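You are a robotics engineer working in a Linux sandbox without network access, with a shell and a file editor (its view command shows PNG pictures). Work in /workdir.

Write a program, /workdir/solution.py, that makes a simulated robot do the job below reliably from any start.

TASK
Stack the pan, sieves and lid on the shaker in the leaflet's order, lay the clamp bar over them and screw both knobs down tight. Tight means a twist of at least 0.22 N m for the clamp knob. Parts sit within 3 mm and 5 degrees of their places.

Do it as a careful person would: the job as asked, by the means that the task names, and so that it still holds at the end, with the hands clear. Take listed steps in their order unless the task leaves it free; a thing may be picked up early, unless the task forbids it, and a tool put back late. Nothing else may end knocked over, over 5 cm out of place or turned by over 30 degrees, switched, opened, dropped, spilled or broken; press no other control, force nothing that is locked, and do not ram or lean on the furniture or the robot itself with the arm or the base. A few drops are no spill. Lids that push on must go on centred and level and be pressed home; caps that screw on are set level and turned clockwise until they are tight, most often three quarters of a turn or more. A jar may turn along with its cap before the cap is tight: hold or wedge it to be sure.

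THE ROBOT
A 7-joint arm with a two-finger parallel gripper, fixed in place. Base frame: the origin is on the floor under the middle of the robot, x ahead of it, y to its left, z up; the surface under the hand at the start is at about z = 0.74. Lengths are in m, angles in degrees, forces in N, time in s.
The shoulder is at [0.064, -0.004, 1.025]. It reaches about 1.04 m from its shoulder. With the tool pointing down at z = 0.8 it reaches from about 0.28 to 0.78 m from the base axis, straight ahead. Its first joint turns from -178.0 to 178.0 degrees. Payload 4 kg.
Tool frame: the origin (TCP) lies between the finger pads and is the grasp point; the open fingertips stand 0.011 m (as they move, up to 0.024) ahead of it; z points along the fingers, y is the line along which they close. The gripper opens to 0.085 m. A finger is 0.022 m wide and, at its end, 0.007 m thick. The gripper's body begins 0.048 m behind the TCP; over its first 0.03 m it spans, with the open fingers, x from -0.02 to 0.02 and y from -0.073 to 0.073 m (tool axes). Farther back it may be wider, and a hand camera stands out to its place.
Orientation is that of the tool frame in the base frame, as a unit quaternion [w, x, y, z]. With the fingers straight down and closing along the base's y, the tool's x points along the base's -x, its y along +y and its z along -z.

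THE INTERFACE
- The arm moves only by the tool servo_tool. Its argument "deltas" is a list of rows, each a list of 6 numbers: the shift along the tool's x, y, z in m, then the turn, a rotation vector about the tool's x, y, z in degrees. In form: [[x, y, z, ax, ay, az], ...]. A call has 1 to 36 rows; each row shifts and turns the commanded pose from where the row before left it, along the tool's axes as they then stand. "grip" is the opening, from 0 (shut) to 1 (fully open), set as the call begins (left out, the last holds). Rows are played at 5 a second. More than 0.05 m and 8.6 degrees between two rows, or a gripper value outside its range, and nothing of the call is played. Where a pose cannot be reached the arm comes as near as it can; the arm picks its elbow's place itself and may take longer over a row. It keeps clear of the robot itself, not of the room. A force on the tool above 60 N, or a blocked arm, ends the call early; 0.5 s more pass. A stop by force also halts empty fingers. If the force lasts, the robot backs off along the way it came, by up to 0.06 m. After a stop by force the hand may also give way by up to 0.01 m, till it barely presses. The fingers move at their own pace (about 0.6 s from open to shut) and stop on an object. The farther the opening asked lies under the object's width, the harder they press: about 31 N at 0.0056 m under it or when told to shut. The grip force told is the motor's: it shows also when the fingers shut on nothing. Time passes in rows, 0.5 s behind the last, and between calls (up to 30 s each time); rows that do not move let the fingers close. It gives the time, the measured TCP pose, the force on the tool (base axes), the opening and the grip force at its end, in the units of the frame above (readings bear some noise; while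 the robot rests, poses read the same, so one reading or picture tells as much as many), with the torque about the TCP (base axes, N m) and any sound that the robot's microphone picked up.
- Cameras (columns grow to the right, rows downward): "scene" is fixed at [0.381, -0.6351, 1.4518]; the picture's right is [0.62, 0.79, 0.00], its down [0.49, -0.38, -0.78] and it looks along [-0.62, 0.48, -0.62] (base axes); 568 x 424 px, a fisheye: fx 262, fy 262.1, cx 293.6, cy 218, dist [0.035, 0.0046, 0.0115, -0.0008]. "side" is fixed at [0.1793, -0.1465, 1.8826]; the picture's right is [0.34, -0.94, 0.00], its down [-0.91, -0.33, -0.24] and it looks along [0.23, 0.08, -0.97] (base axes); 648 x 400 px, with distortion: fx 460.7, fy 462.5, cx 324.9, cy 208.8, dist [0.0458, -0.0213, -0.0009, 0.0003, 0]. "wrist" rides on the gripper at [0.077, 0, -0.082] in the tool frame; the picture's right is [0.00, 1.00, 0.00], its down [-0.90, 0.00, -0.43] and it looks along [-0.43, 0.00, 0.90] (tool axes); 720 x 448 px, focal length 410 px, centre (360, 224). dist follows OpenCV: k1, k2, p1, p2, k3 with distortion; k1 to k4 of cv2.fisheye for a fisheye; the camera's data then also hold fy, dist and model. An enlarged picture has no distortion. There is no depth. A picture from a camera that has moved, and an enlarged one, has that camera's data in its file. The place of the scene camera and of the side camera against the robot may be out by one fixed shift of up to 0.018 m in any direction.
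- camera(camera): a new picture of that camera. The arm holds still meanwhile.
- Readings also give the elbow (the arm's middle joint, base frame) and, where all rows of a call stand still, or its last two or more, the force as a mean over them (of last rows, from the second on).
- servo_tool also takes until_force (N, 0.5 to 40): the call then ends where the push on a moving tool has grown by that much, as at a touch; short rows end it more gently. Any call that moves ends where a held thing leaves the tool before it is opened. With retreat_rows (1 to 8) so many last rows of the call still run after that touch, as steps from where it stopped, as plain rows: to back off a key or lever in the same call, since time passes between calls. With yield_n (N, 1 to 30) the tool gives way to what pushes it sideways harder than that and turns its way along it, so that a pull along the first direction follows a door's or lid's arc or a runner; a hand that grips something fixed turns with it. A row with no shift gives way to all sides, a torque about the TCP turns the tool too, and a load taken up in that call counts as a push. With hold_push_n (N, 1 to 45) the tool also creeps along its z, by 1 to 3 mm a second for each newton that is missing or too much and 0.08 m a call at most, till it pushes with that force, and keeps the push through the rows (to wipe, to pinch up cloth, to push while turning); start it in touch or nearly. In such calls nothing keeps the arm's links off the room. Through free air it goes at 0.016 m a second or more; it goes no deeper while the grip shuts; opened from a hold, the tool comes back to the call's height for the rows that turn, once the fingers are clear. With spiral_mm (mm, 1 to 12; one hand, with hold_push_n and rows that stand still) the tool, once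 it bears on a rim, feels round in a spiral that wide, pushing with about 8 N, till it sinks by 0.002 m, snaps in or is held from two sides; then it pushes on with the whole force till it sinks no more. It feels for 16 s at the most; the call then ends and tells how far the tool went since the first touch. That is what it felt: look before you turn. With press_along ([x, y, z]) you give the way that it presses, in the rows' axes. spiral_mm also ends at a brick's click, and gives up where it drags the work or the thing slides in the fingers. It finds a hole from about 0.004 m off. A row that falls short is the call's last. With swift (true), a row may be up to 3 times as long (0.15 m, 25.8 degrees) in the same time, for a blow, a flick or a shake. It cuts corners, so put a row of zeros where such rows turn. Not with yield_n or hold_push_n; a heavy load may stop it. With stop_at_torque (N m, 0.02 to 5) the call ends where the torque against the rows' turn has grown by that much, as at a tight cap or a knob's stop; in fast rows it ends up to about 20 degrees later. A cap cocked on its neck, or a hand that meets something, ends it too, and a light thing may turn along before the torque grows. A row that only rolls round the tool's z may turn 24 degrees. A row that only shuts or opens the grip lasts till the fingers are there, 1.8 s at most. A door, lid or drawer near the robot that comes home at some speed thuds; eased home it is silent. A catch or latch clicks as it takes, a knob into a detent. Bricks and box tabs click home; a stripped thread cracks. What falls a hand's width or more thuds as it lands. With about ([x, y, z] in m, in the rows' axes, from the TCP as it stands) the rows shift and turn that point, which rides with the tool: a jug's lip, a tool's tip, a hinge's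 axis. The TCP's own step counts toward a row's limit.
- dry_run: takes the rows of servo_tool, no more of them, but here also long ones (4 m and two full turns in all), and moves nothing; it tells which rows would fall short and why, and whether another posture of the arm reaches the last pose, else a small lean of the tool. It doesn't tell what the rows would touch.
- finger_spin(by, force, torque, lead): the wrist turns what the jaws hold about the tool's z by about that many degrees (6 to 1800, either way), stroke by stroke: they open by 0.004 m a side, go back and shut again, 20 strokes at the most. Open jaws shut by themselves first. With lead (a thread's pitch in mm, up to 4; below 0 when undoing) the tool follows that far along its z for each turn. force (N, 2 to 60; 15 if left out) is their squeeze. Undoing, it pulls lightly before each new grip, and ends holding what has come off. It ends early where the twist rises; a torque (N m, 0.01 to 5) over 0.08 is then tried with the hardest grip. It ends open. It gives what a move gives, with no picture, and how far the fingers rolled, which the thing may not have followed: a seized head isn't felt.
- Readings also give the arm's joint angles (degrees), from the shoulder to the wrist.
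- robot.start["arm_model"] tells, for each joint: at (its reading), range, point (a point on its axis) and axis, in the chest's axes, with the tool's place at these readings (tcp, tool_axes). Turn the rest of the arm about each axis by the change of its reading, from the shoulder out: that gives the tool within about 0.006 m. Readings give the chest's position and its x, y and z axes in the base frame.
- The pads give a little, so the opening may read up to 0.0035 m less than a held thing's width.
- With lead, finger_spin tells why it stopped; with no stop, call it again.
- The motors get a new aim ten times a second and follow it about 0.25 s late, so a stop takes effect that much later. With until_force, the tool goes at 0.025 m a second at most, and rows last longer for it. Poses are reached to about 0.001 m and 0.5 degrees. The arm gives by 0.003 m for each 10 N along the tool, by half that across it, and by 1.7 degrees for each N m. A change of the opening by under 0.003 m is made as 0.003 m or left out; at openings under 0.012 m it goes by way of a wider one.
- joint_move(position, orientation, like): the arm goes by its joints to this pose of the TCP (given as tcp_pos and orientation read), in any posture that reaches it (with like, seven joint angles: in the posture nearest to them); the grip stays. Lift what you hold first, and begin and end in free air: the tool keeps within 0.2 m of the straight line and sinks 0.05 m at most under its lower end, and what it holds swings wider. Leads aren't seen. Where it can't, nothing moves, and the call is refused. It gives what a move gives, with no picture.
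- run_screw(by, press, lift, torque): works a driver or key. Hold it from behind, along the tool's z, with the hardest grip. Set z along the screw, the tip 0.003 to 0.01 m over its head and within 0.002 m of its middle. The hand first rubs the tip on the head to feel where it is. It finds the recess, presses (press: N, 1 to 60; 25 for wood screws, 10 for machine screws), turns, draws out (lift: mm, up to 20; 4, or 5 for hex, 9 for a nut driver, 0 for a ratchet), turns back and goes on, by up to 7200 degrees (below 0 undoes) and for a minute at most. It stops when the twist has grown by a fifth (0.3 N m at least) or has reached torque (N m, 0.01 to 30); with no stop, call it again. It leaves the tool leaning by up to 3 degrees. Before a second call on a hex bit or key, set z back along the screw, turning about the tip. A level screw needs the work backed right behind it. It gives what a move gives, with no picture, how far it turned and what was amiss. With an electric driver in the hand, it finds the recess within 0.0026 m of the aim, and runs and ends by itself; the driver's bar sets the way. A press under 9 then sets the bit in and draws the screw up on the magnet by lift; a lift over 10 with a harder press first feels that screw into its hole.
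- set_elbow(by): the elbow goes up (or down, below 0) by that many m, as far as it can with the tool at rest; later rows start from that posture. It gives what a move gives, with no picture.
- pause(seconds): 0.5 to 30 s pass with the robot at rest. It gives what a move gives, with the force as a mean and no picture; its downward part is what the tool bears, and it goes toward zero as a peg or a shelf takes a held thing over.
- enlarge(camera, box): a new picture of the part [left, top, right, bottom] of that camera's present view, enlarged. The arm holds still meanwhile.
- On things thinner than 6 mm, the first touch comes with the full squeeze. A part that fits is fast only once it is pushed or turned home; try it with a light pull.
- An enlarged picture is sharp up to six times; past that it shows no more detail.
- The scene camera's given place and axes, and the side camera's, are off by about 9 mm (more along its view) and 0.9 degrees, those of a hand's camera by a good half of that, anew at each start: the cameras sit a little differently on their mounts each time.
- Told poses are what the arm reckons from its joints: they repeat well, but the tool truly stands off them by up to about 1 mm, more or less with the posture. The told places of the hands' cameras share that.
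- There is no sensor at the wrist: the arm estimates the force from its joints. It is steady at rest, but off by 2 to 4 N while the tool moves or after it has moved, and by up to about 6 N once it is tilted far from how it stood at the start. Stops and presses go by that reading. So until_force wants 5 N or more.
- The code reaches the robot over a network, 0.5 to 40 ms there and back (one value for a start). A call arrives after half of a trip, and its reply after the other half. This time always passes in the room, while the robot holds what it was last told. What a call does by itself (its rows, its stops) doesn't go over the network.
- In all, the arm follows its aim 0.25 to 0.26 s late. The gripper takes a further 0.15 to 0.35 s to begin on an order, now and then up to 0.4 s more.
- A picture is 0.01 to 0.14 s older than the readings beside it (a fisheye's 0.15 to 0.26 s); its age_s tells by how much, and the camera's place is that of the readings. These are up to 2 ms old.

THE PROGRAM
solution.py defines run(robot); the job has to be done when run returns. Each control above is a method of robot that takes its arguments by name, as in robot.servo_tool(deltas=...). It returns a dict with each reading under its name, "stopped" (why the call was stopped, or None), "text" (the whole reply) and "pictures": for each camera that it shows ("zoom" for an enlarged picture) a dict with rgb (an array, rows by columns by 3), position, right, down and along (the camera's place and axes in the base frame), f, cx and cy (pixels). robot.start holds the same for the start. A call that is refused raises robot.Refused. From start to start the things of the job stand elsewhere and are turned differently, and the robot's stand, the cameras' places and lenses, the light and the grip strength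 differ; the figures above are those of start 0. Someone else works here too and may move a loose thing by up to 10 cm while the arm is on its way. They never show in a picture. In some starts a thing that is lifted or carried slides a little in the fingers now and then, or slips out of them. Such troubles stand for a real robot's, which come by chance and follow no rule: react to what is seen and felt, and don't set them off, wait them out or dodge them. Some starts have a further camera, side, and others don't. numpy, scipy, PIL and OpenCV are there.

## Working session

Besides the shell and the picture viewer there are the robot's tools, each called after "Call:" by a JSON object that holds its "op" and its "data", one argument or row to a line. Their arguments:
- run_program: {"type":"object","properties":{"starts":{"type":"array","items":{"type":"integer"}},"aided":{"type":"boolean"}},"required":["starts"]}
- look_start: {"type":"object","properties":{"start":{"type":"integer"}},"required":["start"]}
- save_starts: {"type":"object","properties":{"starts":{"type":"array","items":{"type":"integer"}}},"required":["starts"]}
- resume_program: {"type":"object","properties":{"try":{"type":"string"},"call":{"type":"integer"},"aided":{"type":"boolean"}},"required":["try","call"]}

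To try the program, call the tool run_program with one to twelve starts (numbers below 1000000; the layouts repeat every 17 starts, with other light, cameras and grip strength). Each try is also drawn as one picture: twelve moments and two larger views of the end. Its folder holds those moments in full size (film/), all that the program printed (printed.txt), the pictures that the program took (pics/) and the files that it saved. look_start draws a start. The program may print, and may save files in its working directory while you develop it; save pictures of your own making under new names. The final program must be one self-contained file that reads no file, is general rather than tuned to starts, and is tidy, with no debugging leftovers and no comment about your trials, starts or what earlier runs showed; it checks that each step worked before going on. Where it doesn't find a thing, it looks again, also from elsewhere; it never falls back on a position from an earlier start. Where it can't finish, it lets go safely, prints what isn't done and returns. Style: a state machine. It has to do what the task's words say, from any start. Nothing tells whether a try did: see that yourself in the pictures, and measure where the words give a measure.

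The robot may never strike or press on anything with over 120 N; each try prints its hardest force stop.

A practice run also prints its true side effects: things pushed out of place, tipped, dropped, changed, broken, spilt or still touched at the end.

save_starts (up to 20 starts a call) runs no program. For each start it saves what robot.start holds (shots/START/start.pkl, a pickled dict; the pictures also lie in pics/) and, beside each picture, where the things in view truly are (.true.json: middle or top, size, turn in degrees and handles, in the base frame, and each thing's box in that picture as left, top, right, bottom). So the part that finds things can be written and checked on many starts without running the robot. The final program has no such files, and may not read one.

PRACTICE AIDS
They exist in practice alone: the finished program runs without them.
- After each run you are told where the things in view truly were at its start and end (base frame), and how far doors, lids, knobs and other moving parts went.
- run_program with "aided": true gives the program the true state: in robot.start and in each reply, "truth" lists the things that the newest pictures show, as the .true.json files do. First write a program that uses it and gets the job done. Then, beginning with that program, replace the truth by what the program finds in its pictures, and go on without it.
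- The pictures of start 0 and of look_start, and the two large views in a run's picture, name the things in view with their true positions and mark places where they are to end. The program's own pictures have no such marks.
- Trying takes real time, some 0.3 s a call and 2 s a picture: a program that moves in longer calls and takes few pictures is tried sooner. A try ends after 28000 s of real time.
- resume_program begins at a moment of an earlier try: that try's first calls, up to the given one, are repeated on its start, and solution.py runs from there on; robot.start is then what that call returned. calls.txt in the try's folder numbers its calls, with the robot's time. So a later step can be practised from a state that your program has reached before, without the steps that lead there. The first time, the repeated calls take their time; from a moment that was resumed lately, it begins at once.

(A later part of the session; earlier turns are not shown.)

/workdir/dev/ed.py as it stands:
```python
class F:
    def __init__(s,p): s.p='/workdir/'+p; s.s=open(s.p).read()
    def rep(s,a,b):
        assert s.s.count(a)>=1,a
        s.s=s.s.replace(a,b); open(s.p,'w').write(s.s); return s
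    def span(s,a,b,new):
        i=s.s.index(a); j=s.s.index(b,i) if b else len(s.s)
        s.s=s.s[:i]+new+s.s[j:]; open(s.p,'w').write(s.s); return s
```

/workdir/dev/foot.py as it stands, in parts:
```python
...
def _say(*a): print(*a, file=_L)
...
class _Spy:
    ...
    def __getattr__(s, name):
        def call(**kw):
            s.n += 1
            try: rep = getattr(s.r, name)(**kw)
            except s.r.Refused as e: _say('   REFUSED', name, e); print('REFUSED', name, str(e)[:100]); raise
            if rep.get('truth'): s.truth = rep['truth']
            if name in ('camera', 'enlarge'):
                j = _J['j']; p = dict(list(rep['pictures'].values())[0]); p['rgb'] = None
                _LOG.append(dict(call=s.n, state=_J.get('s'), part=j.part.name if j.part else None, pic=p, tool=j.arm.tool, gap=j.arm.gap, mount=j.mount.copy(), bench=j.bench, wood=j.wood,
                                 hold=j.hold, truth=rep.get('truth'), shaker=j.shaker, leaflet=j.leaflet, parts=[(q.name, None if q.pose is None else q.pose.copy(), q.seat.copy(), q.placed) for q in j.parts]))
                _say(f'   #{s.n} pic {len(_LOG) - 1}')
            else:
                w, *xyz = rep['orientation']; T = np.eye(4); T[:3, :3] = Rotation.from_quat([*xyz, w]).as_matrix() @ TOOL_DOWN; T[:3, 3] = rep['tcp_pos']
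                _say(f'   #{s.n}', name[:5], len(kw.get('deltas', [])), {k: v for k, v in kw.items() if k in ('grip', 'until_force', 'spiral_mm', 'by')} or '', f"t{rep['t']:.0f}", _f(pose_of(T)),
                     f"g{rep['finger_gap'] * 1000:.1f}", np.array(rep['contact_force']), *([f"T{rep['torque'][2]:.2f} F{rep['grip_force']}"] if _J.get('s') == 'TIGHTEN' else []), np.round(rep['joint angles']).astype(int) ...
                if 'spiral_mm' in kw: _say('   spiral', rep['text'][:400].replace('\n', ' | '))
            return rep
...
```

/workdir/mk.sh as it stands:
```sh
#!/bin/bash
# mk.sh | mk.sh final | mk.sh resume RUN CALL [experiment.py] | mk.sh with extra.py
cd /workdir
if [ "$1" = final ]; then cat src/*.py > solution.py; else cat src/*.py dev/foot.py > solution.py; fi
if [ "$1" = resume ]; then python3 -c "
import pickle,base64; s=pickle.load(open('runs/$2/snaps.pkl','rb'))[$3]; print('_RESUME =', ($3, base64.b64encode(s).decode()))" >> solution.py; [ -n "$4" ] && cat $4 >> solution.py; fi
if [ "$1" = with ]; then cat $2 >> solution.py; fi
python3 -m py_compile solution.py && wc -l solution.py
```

```bash
cd /workdir/dev; cat > e67.py <<'E'
from ed import F
F('dev/foot.py').rep("            if rep.get('truth'): s.truth = rep['truth']\n","""            if rep.get('truth'): s.truth = rep['truth']
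            for line in rep['text'].split('\\n'):
                if any(w in line.lower() for w in ('sound', 'heard', 'crack', 'thud', 'click')): _say('   SOUND', line[:150]); print(f'#{s.n}', line[:80])
""")
E
python3 e67.py; cd ..; ./mk.sh; rm -rf dev/src_v31; cp -r src dev/src_v31
```

```text
1756 solution.py
```

Call:
{"op": "run_program", "data": {
  "starts": [135,136,137,138,139,140,141,142,143,144],
  "aided": true
}}

```text
start 135: the program ran to its end; ended at 1086 s after 351 calls; force stops 0; side effects: none; picture: runs/032_start135/film.png
truly, at the start (base frame, m): catch pan middle [0.59, 0.15, 0.752], turned 12.0 degrees; purple sieve middle [0.386, 0.25, 0.752], turned -176.0 degrees; blue sieve middle [0.755, -0.245, 0.752], turned -19.0 degrees; green sieve middle [0.524, 0.303, 0.752], turned -147.0 degrees; yellow sieve middle [0.367, -0.412, 0.752], turned -98.0 degrees; orange sieve middle [0.416, 0.133, 0.752], turned -95.0 degrees; red sieve middle [0.752, -0.378, 0.752], turned -25.0 degrees; white sieve middle [0.33, 0.02, 0.752], turned -10.0 degrees; sieve lid middle [0.44, -0.271, 0.754], turned 103.0 degrees; clamp bar middle [0.698, -0.06, 0.746], turned 67.0 degrees; clamp knob middle [0.321, -0.19, 0.75], turned 38.0 degrees; clamp knob middle [0.302, -0.125, 0.75], turned 49.0 degrees
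truly, at the end (base frame, m): catch pan middle [0.44, -0.051, 0.808], turned -59.0 degrees; purple sieve middle [0.441, -0.051, 0.826], turned 58.0 degrees; blue sieve middle [0.441, -0.051, 0.844], turned -133.0 degrees; green sieve middle [0.44, -0.051, 0.862], turned 102.0 degrees; yellow sieve middle [0.441, -0.051, 0.88], turned -110.0 degrees; orange sieve middle [0.441, -0.051, 0.898], turned -155.0 degrees; red sieve middle [0.44, -0.051, 0.916], turned -19.0 degrees; white sieve middle [0.44, -0.05, 0.934], turned -97.0 degrees; sieve lid middle [0.439, -0.05, 0.953], turned 133.0 degrees; clamp bar middle [0.44, -0.051, 0.957], turned -90.0 degrees; clamp knob middle [0.44, -0.125, 0.973], turned 61.0 degrees; clamp knob middle [0.44, 0.025, 0.973], turned 138.0 degrees
#179 CARRY white sieve - slip z243
#194 PICK white sieve - slip z53

start 136: the program ran to its end; ended at 966 s after 314 calls; force stops 0; side effects: none; picture: runs/032_start136/film.png
truly, at the start (base frame, m): catch pan middle [0.474, 0.138, 0.752], turned -76.0 degrees; purple sieve middle [0.291, 0.157, 0.752], turned 165.0 degrees; blue sieve middle [0.427, -0.28, 0.752], turned -178.0 degrees; green sieve middle [0.524, 0.349, 0.752], turned 147.0 degrees; yellow sieve middle [0.265, -0.241, 0.752], turned 42.0 degrees; orange sieve middle [0.302, 0.282, 0.752], turned -4.0 degrees; red sieve middle [0.455, -0.453, 0.752], turned 48.0 degrees; white sieve middle [0.257, 0.007, 0.752], turned 48.0 degrees; sieve lid middle [0.308, -0.462, 0.754], turned -167.0 degrees; clamp bar middle [0.663, -0.223, 0.746], turned 159.0 degrees; clamp knob middle [0.272, -0.099, 0.75], turned -111.0 degrees; clamp knob middle [0.626, -0.021, 0.75], turned 107.0 degrees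; leaflet middle [0.74, 0.267, 0.873], turned -85.0 degrees
truly, at the end (base frame, m): catch pan middle [0.39, -0.1, 0.808], turned -149.0 degrees; purple sieve middle [0.39, -0.1, 0.826], turned 74.0 degrees; blue sieve middle [0.391, -0.1, 0.844], turned 148.0 degrees; green sieve middle [0.39, -0.101, 0.862], turned 26.0 degrees; yellow sieve middle [0.39, -0.101, 0.88], turned 0.0 degrees; orange sieve middle [0.39, -0.1, 0.898], turned -93.0 degrees; red sieve middle [0.39, -0.101, 0.916], turned 58.0 degrees; white sieve middle [0.39, -0.101, 0.934], turned 30.0 degrees; sieve lid middle [0.391, -0.1, 0.953], turned -120.0 degrees; clamp bar middle [0.39, -0.1, 0.957], turned 90.0 degrees; clamp knob middle [0.39, -0.025, 0.973], turned -57.0 degrees; clamp knob middle [0.39, -0.175, 0.973], turned 38.0 degrees

start 137: the program ran to its end; ended at 971 s after 309 calls; force stops 0; side effects: none; picture: runs/032_start137/film.png
truly, at the start (base frame, m): catch pan middle [0.488, 0.206, 0.752], turned -31.0 degrees; purple sieve middle [0.381, 0.382, 0.752], turned -73.0 degrees; blue sieve middle [0.37, -0.139, 0.752], turned -30.0 degrees; green sieve middle [0.587, 0.348, 0.752], turned 2.0 degrees; yellow sieve middle [0.583, -0.175, 0.752], turned -12.0 degrees; orange sieve middle [0.359, 0.131, 0.752], turned -57.0 degrees; red sieve middle [0.607, -0.343, 0.752], turned -70.0 degrees; white sieve middle [0.628, -0.047, 0.752], turned -161.0 degrees; sieve lid middle [0.439, -0.265, 0.754], turned -112.0 degrees; clamp bar middle [0.816, -0.188, 0.746], turned -108.0 degrees; clamp knob middle [0.322, 0.0, 0.75], turned 84.0 degrees; clamp knob middle [0.704, 0.105, 0.75], turned 25.0 degrees
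truly, at the end (base frame, m): catch pan middle [0.491, 0.0, 0.808], turned -115.0 degrees; purple sieve middle [0.491, 0.001, 0.826], turned -36.0 degrees; blue sieve middle [0.491, 0.0, 0.844], turned -109.0 degrees; green sieve middle [0.491, -0.001, 0.862], turned -110.0 degrees; yellow sieve middle [0.491, 0.0, 0.88], turned 70.0 degrees; orange sieve middle [0.49, 0.0, 0.898], turned -41.0 degrees; red sieve middle [0.49, 0.0, 0.916], turned -76.0 degrees; white sieve middle [0.49, -0.001, 0.934], turned 169.0 degrees; sieve lid middle [0.49, 0.0, 0.953], turned -76.0 degrees; clamp bar middle [0.49, 0.0, 0.957], turned -90.0 degrees; clamp knob middle [0.49, -0.075, 0.973], turned 60.0 degrees; clamp knob middle [0.49, 0.075, 0.973], turned -97.0 degrees

start 138: the program ran to its end; ended at 961 s after 308 calls; force stops 0; side effects: none; picture: runs/032_start138/film.png
truly, at the start (base frame, m): catch pan middle [0.541, 0.102, 0.752], turned -74.0 degrees; purple sieve middle [0.277, 0.237, 0.752], turned 176.0 degrees; blue sieve middle [0.557, -0.031, 0.752], turned 176.0 degrees; green sieve middle [0.532, 0.259, 0.752], turned -43.0 degrees; yellow sieve middle [0.338, -0.342, 0.752], turned 172.0 degrees; orange sieve middle [0.393, 0.295, 0.752], turned 133.0 degrees; red sieve middle [0.46, -0.426, 0.752], turned -149.0 degrees; white sieve middle [0.245, 0.088, 0.752], turned -127.0 degrees; sieve lid middle [0.386, -0.548, 0.754], turned 111.0 degrees; clamp bar middle [0.575, -0.244, 0.746], turned 96.0 degrees; clamp knob middle [0.491, -0.328, 0.75], turned 86.0 degrees; clamp knob middle [0.403, 0.124, 0.75], turned 89.0 degrees
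truly, at the end (base frame, m): catch pan middle [0.39, -0.101, 0.808], turned -148.0 degrees; purple sieve middle [0.39, -0.101, 0.826], turned 43.0 degrees; blue sieve middle [0.389, -0.1, 0.844], turned 92.0 degrees; green sieve middle [0.389, -0.101, 0.862], turned -151.0 degrees; yellow sieve middle [0.389, -0.101, 0.88], turned 141.0 degrees; orange sieve middle [0.39, -0.101, 0.898], turned 51.0 degrees; red sieve middle [0.389, -0.1, 0.916], turned -143.0 degrees; white sieve middle [0.389, -0.1, 0.934], turned 176.0 degrees; sieve lid middle [0.389, -0.1, 0.953], turned 152.0 degrees; clamp bar middle [0.39, -0.101, 0.957], turned 90.0 degrees; clamp knob middle [0.39, -0.175, 0.973], turned 47.0 degrees; clamp knob middle [0.39, -0.025, 0.973], turned 10.0 degrees

start 139: the program ran to its end; ended at 963 s after 315 calls; force stops 0; side effects: none; picture: runs/032_start139/film.png
truly, at the start (base frame, m): catch pan middle [0.436, 0.082, 0.752], turned -57.0 degrees; purple sieve middle [0.463, 0.236, 0.752], turned 139.0 degrees; blue sieve middle [0.459, -0.381, 0.752], turned 179.0 degrees; green sieve middle [0.715, 0.223, 0.752], turned -22.0 degrees; yellow sieve middle [0.448, -0.547, 0.752], turned 161.0 degrees; orange sieve middle [0.64, 0.086, 0.752], turned 100.0 degrees; red sieve middle [0.876, -0.234, 0.752], turned -77.0 degrees; white sieve middle [0.702, -0.02, 0.752], turned 92.0 degrees; sieve lid middle [0.418, -0.241, 0.754], turned 161.0 degrees; clamp bar middle [0.648, -0.281, 0.746], turned -109.0 degrees; clamp knob middle [0.548, -0.467, 0.75], turned 171.0 degrees; clamp knob middle [0.446, -0.02, 0.75], turned 70.0 degrees
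truly, at the end (base frame, m): catch pan middle [0.539, -0.151, 0.808], turned -124.0 degrees; purple sieve middle [0.539, -0.151, 0.826], turned 25.0 degrees; blue sieve middle [0.54, -0.151, 0.844], turned 137.0 degrees; green sieve middle [0.541, -0.151, 0.862], turned -119.0 degrees; yellow sieve middle [0.54, -0.151, 0.88], turned 148.0 degrees; orange sieve middle [0.54, -0.152, 0.898], turned 52.0 degrees; red sieve middle [0.54, -0.151, 0.916], turned -94.0 degrees; white sieve middle [0.54, -0.151, 0.934], turned 56.0 degrees; sieve lid middle [0.54, -0.15, 0.953], turned 161.0 degrees; clamp bar middle [0.54, -0.15, 0.957], turned -90.0 degrees; clamp knob middle [0.54, -0.075, 0.973], turned -177.0 degrees; clamp knob middle [0.54, -0.225, 0.973], turned 44.0 degrees

start 140: the program ran to its end; ended at 1248 s after 448 calls; force stops 0; side effects: none; picture: runs/032_start140/film.png
truly, at the start (base frame, m): catch pan middle [0.586, 0.073, 0.752], turned -13.0 degrees; purple sieve middle [0.385, 0.315, 0.752], turned 26.0 degrees; blue sieve middle [0.542, -0.405, 0.752], turned -156.0 degrees; green sieve middle [0.647, 0.204, 0.752], turned 81.0 degrees; yellow sieve middle [0.416, -0.492, 0.752], turned 87.0 degrees; orange sieve middle [0.537, 0.249, 0.752], turned -79.0 degrees; red sieve middle [0.563, -0.264, 0.752], turned -39.0 degrees; white sieve middle [0.37, 0.13, 0.752], turned 61.0 degrees; sieve lid middle [0.374, -0.369, 0.754], turned 89.0 degrees; clamp bar middle [0.742, -0.141, 0.746], turned -138.0 degrees; clamp knob middle [0.35, -0.01, 0.75], turned 147.0 degrees; clamp knob middle [0.606, -0.167, 0.75], turned -105.0 degrees
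truly, at the end (base frame, m): catch pan middle [0.49, -0.101, 0.808], turned 162.0 degrees; purple sieve middle [0.49, -0.101, 0.826], turned -100.0 degrees; blue sieve middle [0.49, -0.1, 0.844], turned 153.0 degrees; green sieve middle [0.49, -0.101, 0.862], turned -22.0 degrees; yellow sieve middle [0.49, -0.101, 0.88], turned 72.0 degrees; orange sieve middle [0.49, -0.101, 0.898], turned -147.0 degrees; red sieve middle [0.489, -0.1, 0.916], turned -51.0 degrees; white sieve middle [0.489, -0.1, 0.934], turned 6.0 degrees; sieve lid middle [0.49, -0.1, 0.953], turned 125.0 degrees; clamp bar middle [0.489, -0.1, 0.957], turned 90.0 degrees; clamp knob middle [0.49, -0.025, 0.973], turned 21.0 degrees; clamp knob middle [0.49, -0.175, 0.973], turned -176.0 degrees
#36 heard: thud
#36 CARRY pan - slip z168
#39 VERIFY pan - the pan sits askew or high
#46 PICK pan - the pan is not gripped
#54 PICK pan - the pan is not gripped
#62 PICK pan - the pan is not gripped
#70 PICK pan - the pan is not gripped
#78 PICK pan - the pan is not gripped
#86 PICK pan - the pan is not gripped
#97 PICK pan - the pan is not gripped
#108 PICK pan - the pan is not gripped
#117 PICK pan - the pan is not gripped
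#123 PICK pan - the pan is not gripped
#129 PICK pan - the pan is not gripped
#140 PICK pan - the fingers met something on their way to the pan
#308 PICK white sieve - slip z108

start 141: the program ran to its end; ended at 942 s after 300 calls; force stops 0; side effects: none; picture: runs/032_start141/film.png
truly, at the start (base frame, m): catch pan middle [0.725, 0.11, 0.752], turned -81.0 degrees; purple sieve middle [0.59, 0.1, 0.752], turned 83.0 degrees; blue sieve middle [0.446, -0.09, 0.752], turned -177.0 degrees; green sieve middle [0.727, 0.245, 0.752], turned -78.0 degrees; yellow sieve middle [0.502, -0.477, 0.752], turned 45.0 degrees; orange sieve middle [0.746, -0.035, 0.752], turned 115.0 degrees; red sieve middle [0.801, -0.438, 0.752], turned -119.0 degrees; white sieve middle [0.435, 0.036, 0.752], turned 34.0 degrees; sieve lid middle [0.586, -0.354, 0.754], turned -78.0 degrees; clamp bar middle [0.785, -0.232, 0.746], turned -92.0 degrees; clamp knob middle [0.433, -0.203, 0.75], turned -63.0 degrees; clamp knob middle [0.579, 0.261, 0.75], turned -163.0 degrees
truly, at the end (base frame, m): catch pan middle [0.591, -0.1, 0.808], turned 170.0 degrees; purple sieve middle [0.591, -0.1, 0.826], turned -9.0 degrees; blue sieve middle [0.592, -0.101, 0.844], turned 80.0 degrees; green sieve middle [0.591, -0.101, 0.862], turned -179.0 degrees; yellow sieve middle [0.591, -0.101, 0.88], turned 26.0 degrees; orange sieve middle [0.59, -0.1, 0.898], turned 77.0 degrees; red sieve middle [0.591, -0.1, 0.916], turned -118.0 degrees; white sieve middle [0.59, -0.1, 0.934], turned -8.0 degrees; sieve lid middle [0.591, -0.1, 0.953], turned -54.0 degrees; clamp bar middle [0.59, -0.1, 0.957], turned -90.0 degrees; clamp knob middle [0.59, -0.175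, 0.973], turned -128.0 degrees; clamp knob middle [0.59, -0.025, 0.973], turned 144.0 degrees

start 142: the program ran to its end; ended at 1057 s after 350 calls; force stops 0; side effects: none; picture: runs/032_start142/film.png
truly, at the start (base frame, m): catch pan middle [0.669, 0.069, 0.752], turned -155.0 degrees; purple sieve middle [0.43, 0.131, 0.752], turned 51.0 degrees; blue sieve middle [0.761, -0.168, 0.752], turned 161.0 degrees; green sieve middle [0.706, 0.225, 0.752], turned 116.0 degrees; yellow sieve middle [0.446, -0.572, 0.752], turned 32.0 degrees; orange sieve middle [0.543, 0.269, 0.752], turned -98.0 degrees; red sieve middle [0.572, -0.448, 0.752], turned 178.0 degrees; white sieve middle [0.406, -0.033, 0.752], turned -11.0 degrees; sieve lid middle [0.687, -0.313, 0.754], turned 108.0 degrees; clamp bar middle [0.66, -0.108, 0.746], turned -88.0 degrees; clamp knob middle [0.368, -0.343, 0.75], turned -104.0 degrees; clamp knob middle [0.412, -0.256, 0.75], turned 33.0 degrees; leaflet middle [0.885, 0.135, 0.873], turned -92.0 degrees
truly, at the end (base frame, m): catch pan middle [0.541, -0.151, 0.808], turned 138.0 degrees; purple sieve middle [0.541, -0.151, 0.826], turned -64.0 degrees; blue sieve middle [0.541, -0.15, 0.844], turned 70.0 degrees; green sieve middle [0.54, -0.151, 0.862], turned 17.0 degrees; yellow sieve middle [0.54, -0.151, 0.88], turned 7.0 degrees; orange sieve middle [0.54, -0.151, 0.898], turned -170.0 degrees; red sieve middle [0.54, -0.151, 0.916], turned 179.0 degrees; white sieve middle [0.54, -0.15, 0.934], turned -39.0 degrees; sieve lid middle [0.54, -0.15, 0.953], turned 117.0 degrees; clamp bar middle [0.54, -0.15, 0.957], turned -90.0 degrees; clamp knob middle [0.54, -0.225, 0.973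], turned -134.0 degrees; clamp knob middle [0.54, -0.075, 0.973], turned -56.0 degrees
#55 CARRY purple sieve - slip z117
#113 PICK green sieve - slip z102

start 143: the program ran to its end; ended at 951 s after 311 calls; force stops 0; side effects: none; picture: runs/032_start143/film.png
truly, at the start (base frame, m): catch pan middle [0.55, -0.073, 0.752], turned 80.0 degrees; purple sieve middle [0.475, 0.144, 0.752], turned -134.0 degrees; blue sieve middle [0.432, -0.468, 0.752], turned -167.0 degrees; green sieve middle [0.592, 0.065, 0.752], turned 5.0 degrees; yellow sieve middle [0.318, -0.381, 0.752], turned 16.0 degrees; orange sieve middle [0.502, 0.313, 0.752], turned 15.0 degrees; red sieve middle [0.574, -0.442, 0.752], turned -96.0 degrees; white sieve middle [0.289, -0.1, 0.752], turned -34.0 degrees; sieve lid middle [0.481, -0.316, 0.754], turned -20.0 degrees; clamp bar middle [0.654, -0.24, 0.746], turned 86.0 degrees; clamp knob middle [0.36, -0.293, 0.75], turned -179.0 degrees; clamp knob middle [0.368, 0.156, 0.75], turned 66.0 degrees
truly, at the end (base frame, m): catch pan middle [0.441, -0.1, 0.808], turned 27.0 degrees; purple sieve middle [0.441, -0.101, 0.826], turned 117.0 degrees; blue sieve middle [0.441, -0.101, 0.844], turned 158.0 degrees; green sieve middle [0.441, -0.101, 0.862], turned -84.0 degrees; yellow sieve middle [0.441, -0.101, 0.88], turned 8.0 degrees; orange sieve middle [0.441, -0.101, 0.898], turned -63.0 degrees; red sieve middle [0.441, -0.101, 0.916], turned -96.0 degrees; white sieve middle [0.441, -0.1, 0.934], turned -41.0 degrees; sieve lid middle [0.441, -0.1, 0.953], turned 3.0 degrees; clamp bar middle [0.441, -0.101, 0.957], turned 90.0 degrees; clamp knob middle [0.44, -0.175, 0.973], turned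 166.0 degrees; clamp knob middle [0.44, -0.025, 0.973], turned 5.0 degrees

start 144: the program ran to its end; ended at 1008 s after 328 calls; force stops 0; side effects: none; picture: runs/032_start144/film.png
truly, at the start (base frame, m): catch pan middle [0.685, 0.104, 0.752], turned -91.0 degrees; purple sieve middle [0.419, 0.066, 0.752], turned -32.0 degrees; blue sieve middle [0.672, -0.388, 0.752], turned -2.0 degrees; green sieve middle [0.44, 0.354, 0.752], turned 166.0 degrees; yellow sieve middle [0.403, -0.373, 0.752], turned -117.0 degrees; orange sieve middle [0.593, 0.299, 0.752], turned 1.0 degrees; red sieve middle [0.762, -0.153, 0.752], turned -21.0 degrees; white sieve middle [0.477, 0.236, 0.752], turned -20.0 degrees; sieve lid middle [0.523, -0.405, 0.754], turned -1.0 degrees; clamp bar middle [0.647, -0.191, 0.746], turned 91.0 degrees; clamp knob middle [0.481, -0.286, 0.75], turned -5.0 degrees; clamp knob middle [0.59, 0.19, 0.75], turned -153.0 degrees
truly, at the end (base frame, m): catch pan middle [0.54, 0.0, 0.808], turned -44.0 degrees; purple sieve middle [0.54, -0.001, 0.826], turned -129.0 degrees; blue sieve middle [0.54, 0.0, 0.844], turned -86.0 degrees; green sieve middle [0.54, 0.0, 0.862], turned -159.0 degrees; yellow sieve middle [0.539, 0.0, 0.88], turned -4.0 degrees; orange sieve middle [0.54, 0.0, 0.898], turned 14.0 degrees; red sieve middle [0.54, 0.0, 0.916], turned 15.0 degrees; white sieve middle [0.54, 0.0, 0.934], turned -13.0 degrees; sieve lid middle [0.54, -0.001, 0.953], turned 38.0 degrees; clamp bar middle [0.54, 0.0, 0.957], turned -90.0 degrees; clamp knob middle [0.54, -0.075, 0.973], turned -45.0 degrees; clamp knob middle [0.54, 0.075, 0.973], turned 153.0 degrees
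#74 PICK blue sieve - slip z51
```

```bash
cd /workdir; ls; ls runs | tail -20; wc -l src/*.py; cat mk.sh
```

```text
__pycache__
dev
mk.sh
pics
runs
shots
solution.py
src
start0
v
026_start130
026_start131
026_start132
026_start133
026_start134
027_start134
028_start134
029_start134
030_start134
031_start134
032_start135
032_start136
032_start137
032_start138
032_start139
032_start140
032_start141
032_start142
032_start143
032_start144
  124 src/a_base.py
  301 src/b_view.py
  397 src/c_find.py
  268 src/d_plan.py
   96 src/e_arm.py
  489 src/f_job.py
 1675 total
#!/bin/bash
# mk.sh | mk.sh final | mk.sh resume RUN CALL [experiment.py] | mk.sh with extra.py
cd /workdir
if [ "$1" = final ]; then cat src/*.py > solution.py; else cat src/*.py dev/foot.py > solution.py; fi
if [ "$1" = resume ]; then python3 -c "
import pickle,base64; s=pickle.load(open('runs/$2/snaps.pkl','rb'))[$3]; print('_RESUME =', ($3, base64.b64encode(s).decode()))" >> solution.py; [ -n "$4" ] && cat $4 >> solution.py; fi
if [ "$1" = with ]; then cat $2 >> solution.py; fi
python3 -m py_compile solution.py && wc -l solution.py
```

```bash
cd /workdir; cat src/a_base.py src/b_view.py
```

```text
"""Builds the sieve stack on the shaker, lays the clamp bar over it and screws both knobs tight.

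Everything is found with the wrist camera, whose mount is calibrated first on the bench's grain
and on the fingertips. Lengths are in m and angles in degrees. A pose is [x, y, z, heading, lean,
cant]; with all three angles at zero, the z axis of a part points up and that of the tool down.
"""
from dataclasses import dataclass, replace
from enum import Enum, auto
from functools import lru_cache
from itertools import chain, islice, product, takewhile
from operator import itemgetter

import cv2
import numpy as np
from scipy.optimize import least_squares, linear_sum_assignment
from scipy.spatial import ConvexHull
from scipy.spatial.transform import Rotation

# Sizes of the parts. Heights count from a part's foot.
RIM_OUT, RIM_IN, FOOT_RADIUS, MESH_RADIUS = 0.040, 0.038, 0.0348, 0.0337
SIEVE_HIGH, SIEVE_FOOT, MESH_HIGH = 0.025, 0.007, 0.0076
LID_RADIUS, LID_DISC, LID_HIGH, LID_GRIP, LID_CAP = 0.0394, 0.0103, 0.028, 0.009, 0.0065
BAR_HALF, BAR_HIGH, BAR_HOLE, BAR_EYE = np.array([0.095, 0.016]), 0.012, 0.0052, 0.011
KNOB_HIGH, KNOB_RADIUS, KNOB_LOBE, KNOB_BORE, KNOB_BRASS = 0.0215, 0.0157, 0.001, 0.00416, 0.00619
KNOB_HUB, HUB_RADIUS = 0.0093, 0.008
# Sizes of the shaker and the leaflet. Heights count from the bench.
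PLATE_HALF, PLATE, SEAT_TOP, SEAT_IN, SEAT_OUT = np.array([0.09, 0.055]), 0.056, 0.0605, 0.0375, 0.0436
ROD_SPAN, ROD_RADIUS, ROD_TOP, COLLAR_RADIUS, COLLAR_TOP = 0.075, 0.004, 0.237, 0.009, 0.211
LEAFLET_WIDE, LEAFLET_LONG, LEAFLET_SLOPE, LEAFLET_DEEP = 0.42, 0.303, 60.0, 0.195
BENCH_ABOUT, WORK_AREA = 0.74, np.array([[0.1, -0.8], [1.05, 0.7]])

# Colours as log(red / green), log(blue / green) in white light.
SIEVES = {'purple': (0.35, 0.56), 'blue': (-0.28, 0.54), 'green': (-0.55, -0.49), 'yellow': (0.22, -1.24),
          'orange': (0.72, -0.69), 'red': (1.05, -0.15), 'white': (0.0, 0.0)}
WOOD, TEAL, BRASS, GREY = np.float32([(0.11, -0.24), (-0.47, 0.08), (0.2, -0.8), (0.0, 0.0)])
TOOL_DOWN = np.diag([1.0, -1.0, -1.0])
UP = np.array([0.0, 0.0, 1.0])
FIRST, SECOND = itemgetter(0), itemgetter(1)


# ---------------------------------------------------------------- geometry

def wrap(angle, period=360.0):
    return (angle + period / 2) % period - period / 2


def turn(heading, lean=0.0, cant=0.0):
    h, l, c = np.radians([heading, -lean, cant])
    ch, sh, cl, sl, cc, sc = np.cos(h), np.sin(h), np.cos(l), np.sin(l), np.cos(c), np.sin(c)
    return np.array([[ch * cl, ch * sl * sc - sh * cc, ch * sl * cc + sh * sc],
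                     [sh * cl, sh * sl * sc + ch * cc, sh * sl * cc - ch * sc],
                     [-sl, cl * sc, cl * cc]])


def frame(pose):
    """The 4 x 4 matrix of a pose."""
    matrix = np.eye(4)
    matrix[:3, :3], matrix[:3, 3] = turn(*pose[3:]), pose[:3]
    return matrix


def pose_of(matrix):
    heading, pitch, cant = Rotation.from_matrix(matrix[:3, :3]).as_euler('ZYX', degrees=True)
    return np.r_[matrix[:3, 3], heading, -pitch, cant]


def carried(matrix, points):
    return np.asarray(points) @ matrix[:3, :3].T + matrix[:3, 3]


def local(matrix, points):
    return (np.asarray(points) - matrix[:3, 3]) @ matrix[:3, :3]


def raised(pose, by):
    return np.asarray(pose, float) + [0, 0, by, 0, 0, 0]


def tilt_of(pose):
    return np.degrees(np.arccos(np.clip(turn(*pose[3:])[2, 2], -1, 1)))


def circle(radius, height=0.0, centre=(0.0, 0.0), count=60):
    """Points of a level circle, their tangents and their outward directions."""
    angle = np.arange(count) * 2 * np.pi / count
    out = np.stack([np.cos(angle), np.sin(angle), np.zeros(count)], 1)
    return radius * out + [*centre, height], np.cross(UP, out), out


def segment(start, end, count=12):
    """Points of a straight edge, clear of its ends, and their tangents."""
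    start, end = np.asarray(start, float), np.asarray(end, float)
    points = start + np.linspace(0.08, 0.92, count)[:, None] * (end - start)
    return points, np.tile((end - start) / np.linalg.norm(end - start), (count, 1))


def corners(xs, ys, zs):
    return np.array([[x, y, z] for x in xs for y in ys for z in zs])


def prism(radius, low, high, centre=(0.0, 0.0)):
    """The corners of a twelve-sided prism round an upright cylinder."""
    return np.concatenate([circle(1.035 * radius, height, centre, 12)[0] for height in (low, high)])


# ---------------------------------------------------------------- the hand

def tip_depth(gap):
    """How far the fingertips stand below the TCP: they swing on links as the hand opens."""
    swing = np.arcsin(gap / 0.114 - 0.103)
    return 0.024 + 0.057 * (np.cos(swing) - 0.995)


def finger_solids(gap):
    """Corners of convex pieces that enclose the fingers, in the axes of the tool's pose."""
    tip, inner = -tip_depth(gap), gap / 2
    solids = []
    for side in (-1, 1):
        pad = corners((-0.011, 0.011), (side * inner, side * (inner + 0.007)), (tip, tip + 0.038))
        back = corners((-0.009, 0.009), (side * inner, side * (inner + 0.014)), (tip + 0.008, tip + 0.04))
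        link = np.r_[corners((-0.019, 0.019), (side * inner, side * (inner + 0.027)), (tip + 0.041,)),
                     corners((-0.019, 0.019), (side * 0.01, side * (0.066 + 0.12 * gap)), (0.058 - 0.3 * gap, 0.09))]
        solids += [pad, back, link]
    return solids


# ---------------------------------------------------------------- pictures

FINE = 0.25     # pixels between the samples across an edge


def even_tone(rgb):
    """A picture's tone, sharpened by as much as its strongest edges are blurred."""
    tone = np.sqrt(rgb.astype(np.float32))
    greys = [cv2.GaussianBlur(tone.mean(2), (0, 0), blur) for blur in (0.5, 2.0)]
    fine, coarse = (cv2.dilate(np.hypot(cv2.Sobel(grey, -1, 1, 0), cv2.Sobel(grey, -1, 0, 1)), None) for grey in greys)
    strong = coarse >= np.percentile(coarse, 99)
    gain = np.clip(2.5 * (2.6 - np.median(fine[strong] / coarse[strong])), 0, 2)
    return cv2.addWeighted(cv2.GaussianBlur(tone, (0, 0), 0.6), 1 + gain, cv2.GaussianBlur(tone, (0, 0), 1.5), -gain, 0)


class View:
    """A wrist picture with the camera's pose; mount is its correction in the camera's own axes."""

    def __init__(self, picture, tool, gap, mount):
        self.rgb, self.tool, self.gap = picture['rgb'], tool, gap
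        self.focal, self.centre = picture['f'], np.array([picture['cx'], picture['cy']])
        axes = np.array([picture['right'], picture['down'], picture['along']]).T
        self.told = np.array(picture['position']), Rotation.from_matrix(axes).as_matrix()
        self.tone = even_tone(self.rgb)
        soft = np.log(cv2.GaussianBlur(self.rgb.astype(np.float32), (0, 0), 1.0) + 6)
        self.hue, self.light = soft[..., ::2] - soft[..., 1:2], soft.mean(2)
        self.remount(mount)

    def remount(self, mount):
        self.eye = self.told[0] + self.told[1] @ mount[:3]
        self.axes = self.told[1] @ Rotation.from_rotvec(mount[3:6]).as_matrix()

    def pixels(self, points):
        seen = (np.asarray(points) - self.eye) @ self.axes
        return self.centre + self.focal * seen[..., :2] / np.maximum(seen[..., 2:], 1e-3)

    def on_level(self, pixels, height):
        """Where the rays through these pixels meet a level plane."""
        flat = (np.asarray(pixels, float) - self.centre) / self.focal
        rays = flat @ self.axes[:, :2].T + self.axes[:, 2]
        return self.eye + rays * ((height - self.eye[2]) / rays[..., 2:])

    def read(self, image, points):
        """An image's values where these points are seen, and zero outside the picture."""
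        pixels = self.pixels(points).astype(np.float32)
        if pixels.ndim == 2:
            return cv2.remap(image, pixels[None], None, cv2.INTER_LINEAR)[0]
        return cv2.remap(image, pixels, None, cv2.INTER_LINEAR)

    def clear_of(self, solids=()):
        """A mask of the pixels that neither the fingers nor these convex solids cover."""
        mask = np.ones(self.rgb.shape[:2], np.float32)
        fingers = [carried(self.tool, solid) for solid in finger_solids(self.gap)]
        for solid in [*fingers, *solids]:
            depth = (solid - self.eye) @ self.axes[:, 2] - 0.02
            front, behind = np.flatnonzero(depth > 0), np.flatnonzero(depth <= 0)
            cuts = [solid[i] + (solid[j] - solid[i]) * depth[i] / (depth[i] - depth[j]) for i in front for j in behind]
            if len(front):
                cv2.fillConvexPoly(mask, cv2.convexHull(self.pixels([*solid[front], *cuts]).astype(np.int32)), 0)
        return cv2.erode(mask, np.ones((7, 7)), borderValue=0)

    def balance(self, wood):
        """Takes the light's colour out of the hue, and measures lightness against the bench's."""
        self.bench = (np.linalg.norm((self.hue - wood) * [2, 1], axis=2) < 0.17).astype(np.float32)
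        self.hue = self.hue - wood + WOOD
        lit = self.light[(self.bench > 0) & (self.clear_of() > 0)]
        self.light = self.light - (np.percentile(lit, 60) if lit.size > 5000 else np.percentile(self.light, 70))

    def like(self, colour):
        """From 0 to 1 for each pixel: how near it is to this colour."""
        return np.exp(-(colour_miss(self.hue, colour) / 0.15) ** 2)


def colour_miss(hue, colour):
    """The distance of a hue from a colour, which gloss may pale and shade may deepen."""
    colour = np.float32(colour)
    depth = np.clip(hue @ colour / max(colour @ colour, 1e-6), 0.6, 1.8)
    return np.linalg.norm(hue - depth[..., None] * colour, axis=-1)


def wood_hue(views):
    """The bench's hue in this light: the commonest warm colour in these pictures."""
    hues = np.concatenate([view.hue[::4, ::4][view.light[::4, ::4] > 4] for view in views])
    warm = hues[hues[:, 0] - hues[:, 1] > np.percentile(hues[:, 0] - hues[:, 1], 60)]
    return np.median(warm, 0).astype(np.float32)


class Chart:
    """A raster of a level plane, with rows along x, on which several views are laid over one another."""

    def __init__(self, views, masks, area, height, step=0.00125):
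        self.views, self.origin, self.step = views, np.r_[area[0], height], step
        self.shape = tuple(int(count) for count in (area[1] - area[0]) / self.step)
        self.weights = [self.lay(view, mask) / (view.eye[2] - height) ** 2 for view, mask in zip(views, masks)]
        self.seen = (sum(self.weights) > 0.5).astype(np.float32)

    def lay(self, view, image):
        seen = view.axes.T @ np.column_stack([(0, self.step, 0), (self.step, 0, 0), self.origin - view.eye])
        homography = np.vstack([view.focal * seen[:2] + view.centre[:, None] * seen[2], seen[2]])
        return cv2.warpPerspective(image, homography, self.shape[::-1], flags=cv2.INTER_LINEAR | cv2.WARP_INVERSE_MAP)

    def blend(self, layers):
        return sum(layer * weight for layer, weight in zip(layers, self.weights)) / (sum(self.weights) + 1e-3)

    def mean(self, image_of):
        return self.blend(self.lay(view, np.float32(image_of(view))) for view in self.views)

    def offsets(self, reach):
        """The x and y of the cells of a square kernel."""
        line = np.arange(-int(reach / self.step) - 1, int(reach / self.step) + 2, dtype=np.float32) * self.step
        return np.meshgrid(line, line, indexing='ij')

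    def average(self, layer, kernel, weight=1.0):
        """A layer's weighted mean under a kernel round each cell; it fades where most of that is unseen."""
        kernel = np.float32(kernel) / np.sum(kernel)
        seen = np.maximum(cv2.filter2D(self.seen, -1, kernel, borderType=cv2.BORDER_CONSTANT), 0.6)
        return cv2.filter2D(layer, -1, np.float32(kernel * weight), borderType=cv2.BORDER_CONSTANT) / seen

    def in_ring(self, layer, inner, outer):
        radius = np.hypot(*self.offsets(outer))
        return self.average(layer, (radius >= inner) & (radius <= outer))

    def round_edges(self, inner, outer):
        """From 0 to 1 for each cell: how well edges run round it between these radii."""
        slopes = []
        for view in self.views:
            tone = self.lay(view, view.tone)
            dx, dy = (cv2.Sobel(tone, -1, *order, scale=0.125) for order in ((0, 1), (1, 0)))
            xx, yy, xy = (cv2.transform(product, np.ones((1, 3))) for product in (dx * dx, dy * dy, dx * dy))
            slopes.append(np.stack([xx - yy, 2 * xy]) / (xx + yy + 0.1))
        x, y = self.offsets(outer)
        ring, angle = (np.hypot(x, y) >= inner) & (np.hypot(x, y) <= outer), 2 * np.arctan2(y, x)
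        return sum(self.average(layer, ring, wave(angle)) for layer, wave in zip(self.blend(slopes), (np.cos, np.sin)))

    def peaks(self, score, least, apart):
        """The x and y of the score's summits, the highest first."""
        score, places = score.copy(), []
        while score.max() > least and len(places) < 40:
            row, column = np.unravel_index(score.argmax(), score.shape)
            places.append(self.origin[:2] + self.step * np.array([row, column]))
            cv2.circle(score, (int(column), int(row)), int(apart / self.step), 0, -1)
        return places


def edge_profiles(view, points, tangents, offsets, rising):
    """For each model point, its normal in the picture, and how sure an edge is at these offsets along it."""
    pixels = view.pixels(points)
    along = view.pixels(points + 1e-4 * tangents) - pixels
    along /= np.linalg.norm(along, axis=1, keepdims=True) + 1e-12
    normal = along[:, ::-1] * [1, -1]
    comb = pixels[:, None] + np.r_[offsets[0] - FINE, offsets, offsets[-1] + FINE][:, None] * normal[:, None]
    tone = np.mean([cv2.remap(view.tone, (comb + shift * along[:, None]).astype(np.float32), None, cv2.INTER_CUBIC,
                              borderMode=cv2.BORDER_REPLICATE) for shift in range(-3, 4)], 0)
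    slope = cv2.GaussianBlur(tone[:, 2:] - tone[:, :-2], (7, 1), 1.5) / (2 * FINE)
    strength = slope.mean(2).clip(0) * 1.7 if rising else np.linalg.norm(slope, axis=2)
    peaks = strength * (strength >= cv2.dilate(strength, np.ones((1, 7))))
    return normal, peaks ** 2 / (peaks ** 2 + 0.2 ** 2)


def blurred_edges(edges, blur):
    """For each offset, the surest edge near it, faded by its distance; and that distance in pixels."""
    shifts = np.arange(-int(2.5 * blur / FINE), int(2.5 * blur / FINE) + 1)
    padded = np.pad(edges, ((0, 0), (shifts[-1], shifts[-1])))
    near = np.lib.stride_tricks.sliding_window_view(padded, len(shifts), 1) * np.exp(-0.5 * (shifts * FINE / blur) ** 2)
    return near.max(2), shifts[near.argmax(2)] * FINE


def best_steps(edges, slopes, taken, blurs):
    """The further steps of a pose that lay most model points on edges, and the share that they lay there.

    slopes tells how far each step moves each point along its normal. A swarm of trials is narrowed
    down over the blurs, since a plain descent would catch on a neighbouring edge.
    """
    rows, size = np.arange(len(edges)), len(taken)
    chance = np.random.default_rng(0)

    def columns(steps):
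        return np.clip(np.rint(steps @ slopes.T / FINE).astype(int) + edges.shape[1] // 2, 0, edges.shape[1] - 1)

    best, scatter = np.zeros((100, size)), 2.0 * blurs[0]
    for blur in blurs:
        shape = np.linalg.cholesky(np.linalg.inv(slopes.T @ slopes / (len(edges) * scatter ** 2) + np.eye(size)))
        trials = np.r_[best, (best + chance.normal(size=(30, *best.shape)) @ shape.T).reshape(-1, size)]
        sure, pull = blurred_edges(edges, blur)
        best = trials[np.argsort(0.004 * ((trials + taken) ** 2).sum(1) - sure[rows, columns(trials)].mean(1))[:100]]
        scatter = 0.4 * blur
    steps = best[0]
    for _ in range(4):
        at = columns(steps)
        weights, aims = sure[rows, at] ** 2, (at - edges.shape[1] // 2) * FINE + pull[rows, at]
        steps = np.linalg.solve(slopes.T * weights @ slopes + np.eye(size), slopes.T @ (weights * aims) - taken)
    return steps, sure[rows, columns(steps)].mean()


def fit_outline(views, masks, outline, pose, spread, reach, pivot=None, rising=False):
    """Fits a pose to the edges that lie within reach pixels. Returns it, and the share of points on edges.

    outline(eye) gives the points and tangents of the edges that show from a place in the thing's
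    own axes. spread tells how far the pose may be off, along and about the axes of the pivot
    frame, which is its own if none is given.
    """
    pivot = frame(pose) if pivot is None else pivot
    rest, moves = np.linalg.inv(pivot) @ frame(pose), np.diag(np.asarray(spread, float))[np.flatnonzero(spread)]
    taken, share = np.zeros(len(moves)), 0.0

    def placed(steps):
        return pivot @ frame(steps @ moves) @ rest

    for blurs in (np.geomspace(max(reach / 5, 1.5), 0.8, 5), (1.0, 0.7, 0.7)):
        offsets = FINE * np.arange(-int(reach / FINE), int(reach / FINE) + 1)
        matrix, edges, slopes = placed(taken), [], []
        for view, mask in zip(views, masks):
            points, tangents = outline(local(matrix, view.eye))
            shown = view.read(mask, carried(matrix, points)) > 0.9
            if shown.sum() >= 4:
                points, tangents = points[shown], tangents[shown] @ matrix[:3, :3].T
                normal, profiles = edge_profiles(view, carried(matrix, points), tangents, offsets, rising)
                moved = [view.pixels(carried(placed(taken + 0.01 * step), points)) for step in np.eye(len(moves))]
                slopes.append(100 * ((moved - view.pixels(carried(matrix, points))) * normal).sum(2).T)
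                edges.append(profiles)
        if sum(map(len, edges)) < 20:
            return np.array(pose, float), 0.0
        steps, share = best_steps(np.concatenate(edges), np.concatenate(slopes), taken, blurs)
        taken, reach = taken + steps, 5
    return pose_of(placed(taken)), share


# ---------------------------------------------------------------- calibration

def level_grid(low, high, height, step):
    x, y = np.meshgrid(np.arange(low[0], high[0], step), np.arange(low[1], high[1], step), indexing='ij')
    return np.stack([x, y, np.full_like(x, height)], -1)


def grain_matches(views, bench, search):
    """Pairs of pixels in two views that show the same patch of the bench's grain."""
    step, half = 0.0012, 16
    grid = level_grid((0.1, -0.8), (1.0, 0.6), bench, step)
    grains, usable, matches = [], [], []
    for view in views:
        light = view.read(np.log(view.rgb.mean(2, dtype=np.float32) + 6), grid)
        grains.append(cv2.GaussianBlur(light, (0, 0), 1.0) - cv2.GaussianBlur(light, (0, 0), 5.0))
        bare = view.read(view.bench * (view.light > -0.7), grid)
        usable.append(cv2.blur(bare, (45, 45))[48:-48:28, 48:-48:28] > 0.985)
    for i, j in zip(*np.triu_indices(len(views), 1)):
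        pairs = []
        for a, b in np.argwhere(usable[i] & usable[j]) * 28 + 48:
            wide = half + search
            score = cv2.matchTemplate(grains[j][a - wide:a + wide + 1, b - wide:b + wide + 1],
                                      grains[i][a - half:a + half + 1, b - half:b + half + 1], cv2.TM_CCOEFF_NORMED)
            k, m = np.unravel_index(score.argmax(), score.shape)
            if score[k, m] > 0.7 and 0 < min(k, m) and max(k, m) < 2 * search:
                shift = [at - search + 0.5 * (line[0] - line[2]) / min(line[0] - 2 * line[1] + line[2], -1e-6)
                         for at, line in ((k, score[k - 1:k + 2, m]), (m, score[k, m - 1:m + 2]))]
                pairs.append([views[i].pixels(grid[a, b]), views[j].pixels(grid[a, b] + step * np.r_[shift, 0])])
        if len(pairs) > 3:
            matches.append((views[i], views[j], np.array(pairs)))
    return matches


def fingertip_edges(gap):
    """The edges of the two pads that stand against the background, running with it on their left."""
    tip, edges = -tip_depth(gap), []
    for side in (-1, 1):
        y = side * gap / 2
        ends = [((0.006, y, tip), (-0.006, y, tip)), ((-0.011, y, tip + 0.008), (-0.011, y, tip + 0.024)),
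                ((0.0101, y + side * 0.0055, tip + 0.0022), (0.0101, y + side * 0.0015, tip + 0.0022))]
        edges += [segment(*pair[::side], 8) for pair in ends]
    return [np.concatenate(column) for column in zip(*edges)]


def calibrate(views, mount, bench):
    """The camera's mount and the bench's height that make the views agree; None if they cannot."""
    def misses(mount, bench):
        for view in views:
            view.remount(mount)
        return np.concatenate([(one.on_level(pairs[:, 0], bench) - other.on_level(pairs[:, 1], bench))[:, :2]
                               for one, other, pairs in matches]).ravel() * 1000

    def solve(function, first):
        return least_squares(function, first, loss='soft_l1', f_scale=0.5, x_scale=1e-3).x

    for search in (30, 4):
        matches = grain_matches(views, bench, search)
        if sum(len(match[2]) for match in matches) < 60:
            return None
        *mount, bench = solve(lambda x: np.r_[misses(x[:6], x[6]), 30 * x[:6]], np.r_[mount, bench])
        mount = np.array(mount)
        misses(mount, bench)
    view = views[-1]
    own_tone, view.tone = view.tone, np.sort([other.tone for other in views], 0)[len(views) // 2:].mean(0)
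    hand, share = fit_outline([view], [np.ones_like(view.light)], lambda eye: fingertip_edges(view.gap),
                              pose_of(view.tool), [0.002, 0.002, 0.003, 0, 0, 0], 10, rising=True)
    view.tone = own_tone
    if share > 0.6:
        told = np.median([(other.tool[:3, 3] - other.told[0]) @ other.told[1] for other in views], 0)
        mount[:3] += told - (hand[:3] - view.told[0]) @ view.told[1]
        bench = solve(lambda x: misses(mount, x[0]), [bench])[0]
    return (mount, bench) if np.median(np.abs(misses(mount, bench))) < 1.5 else None
```

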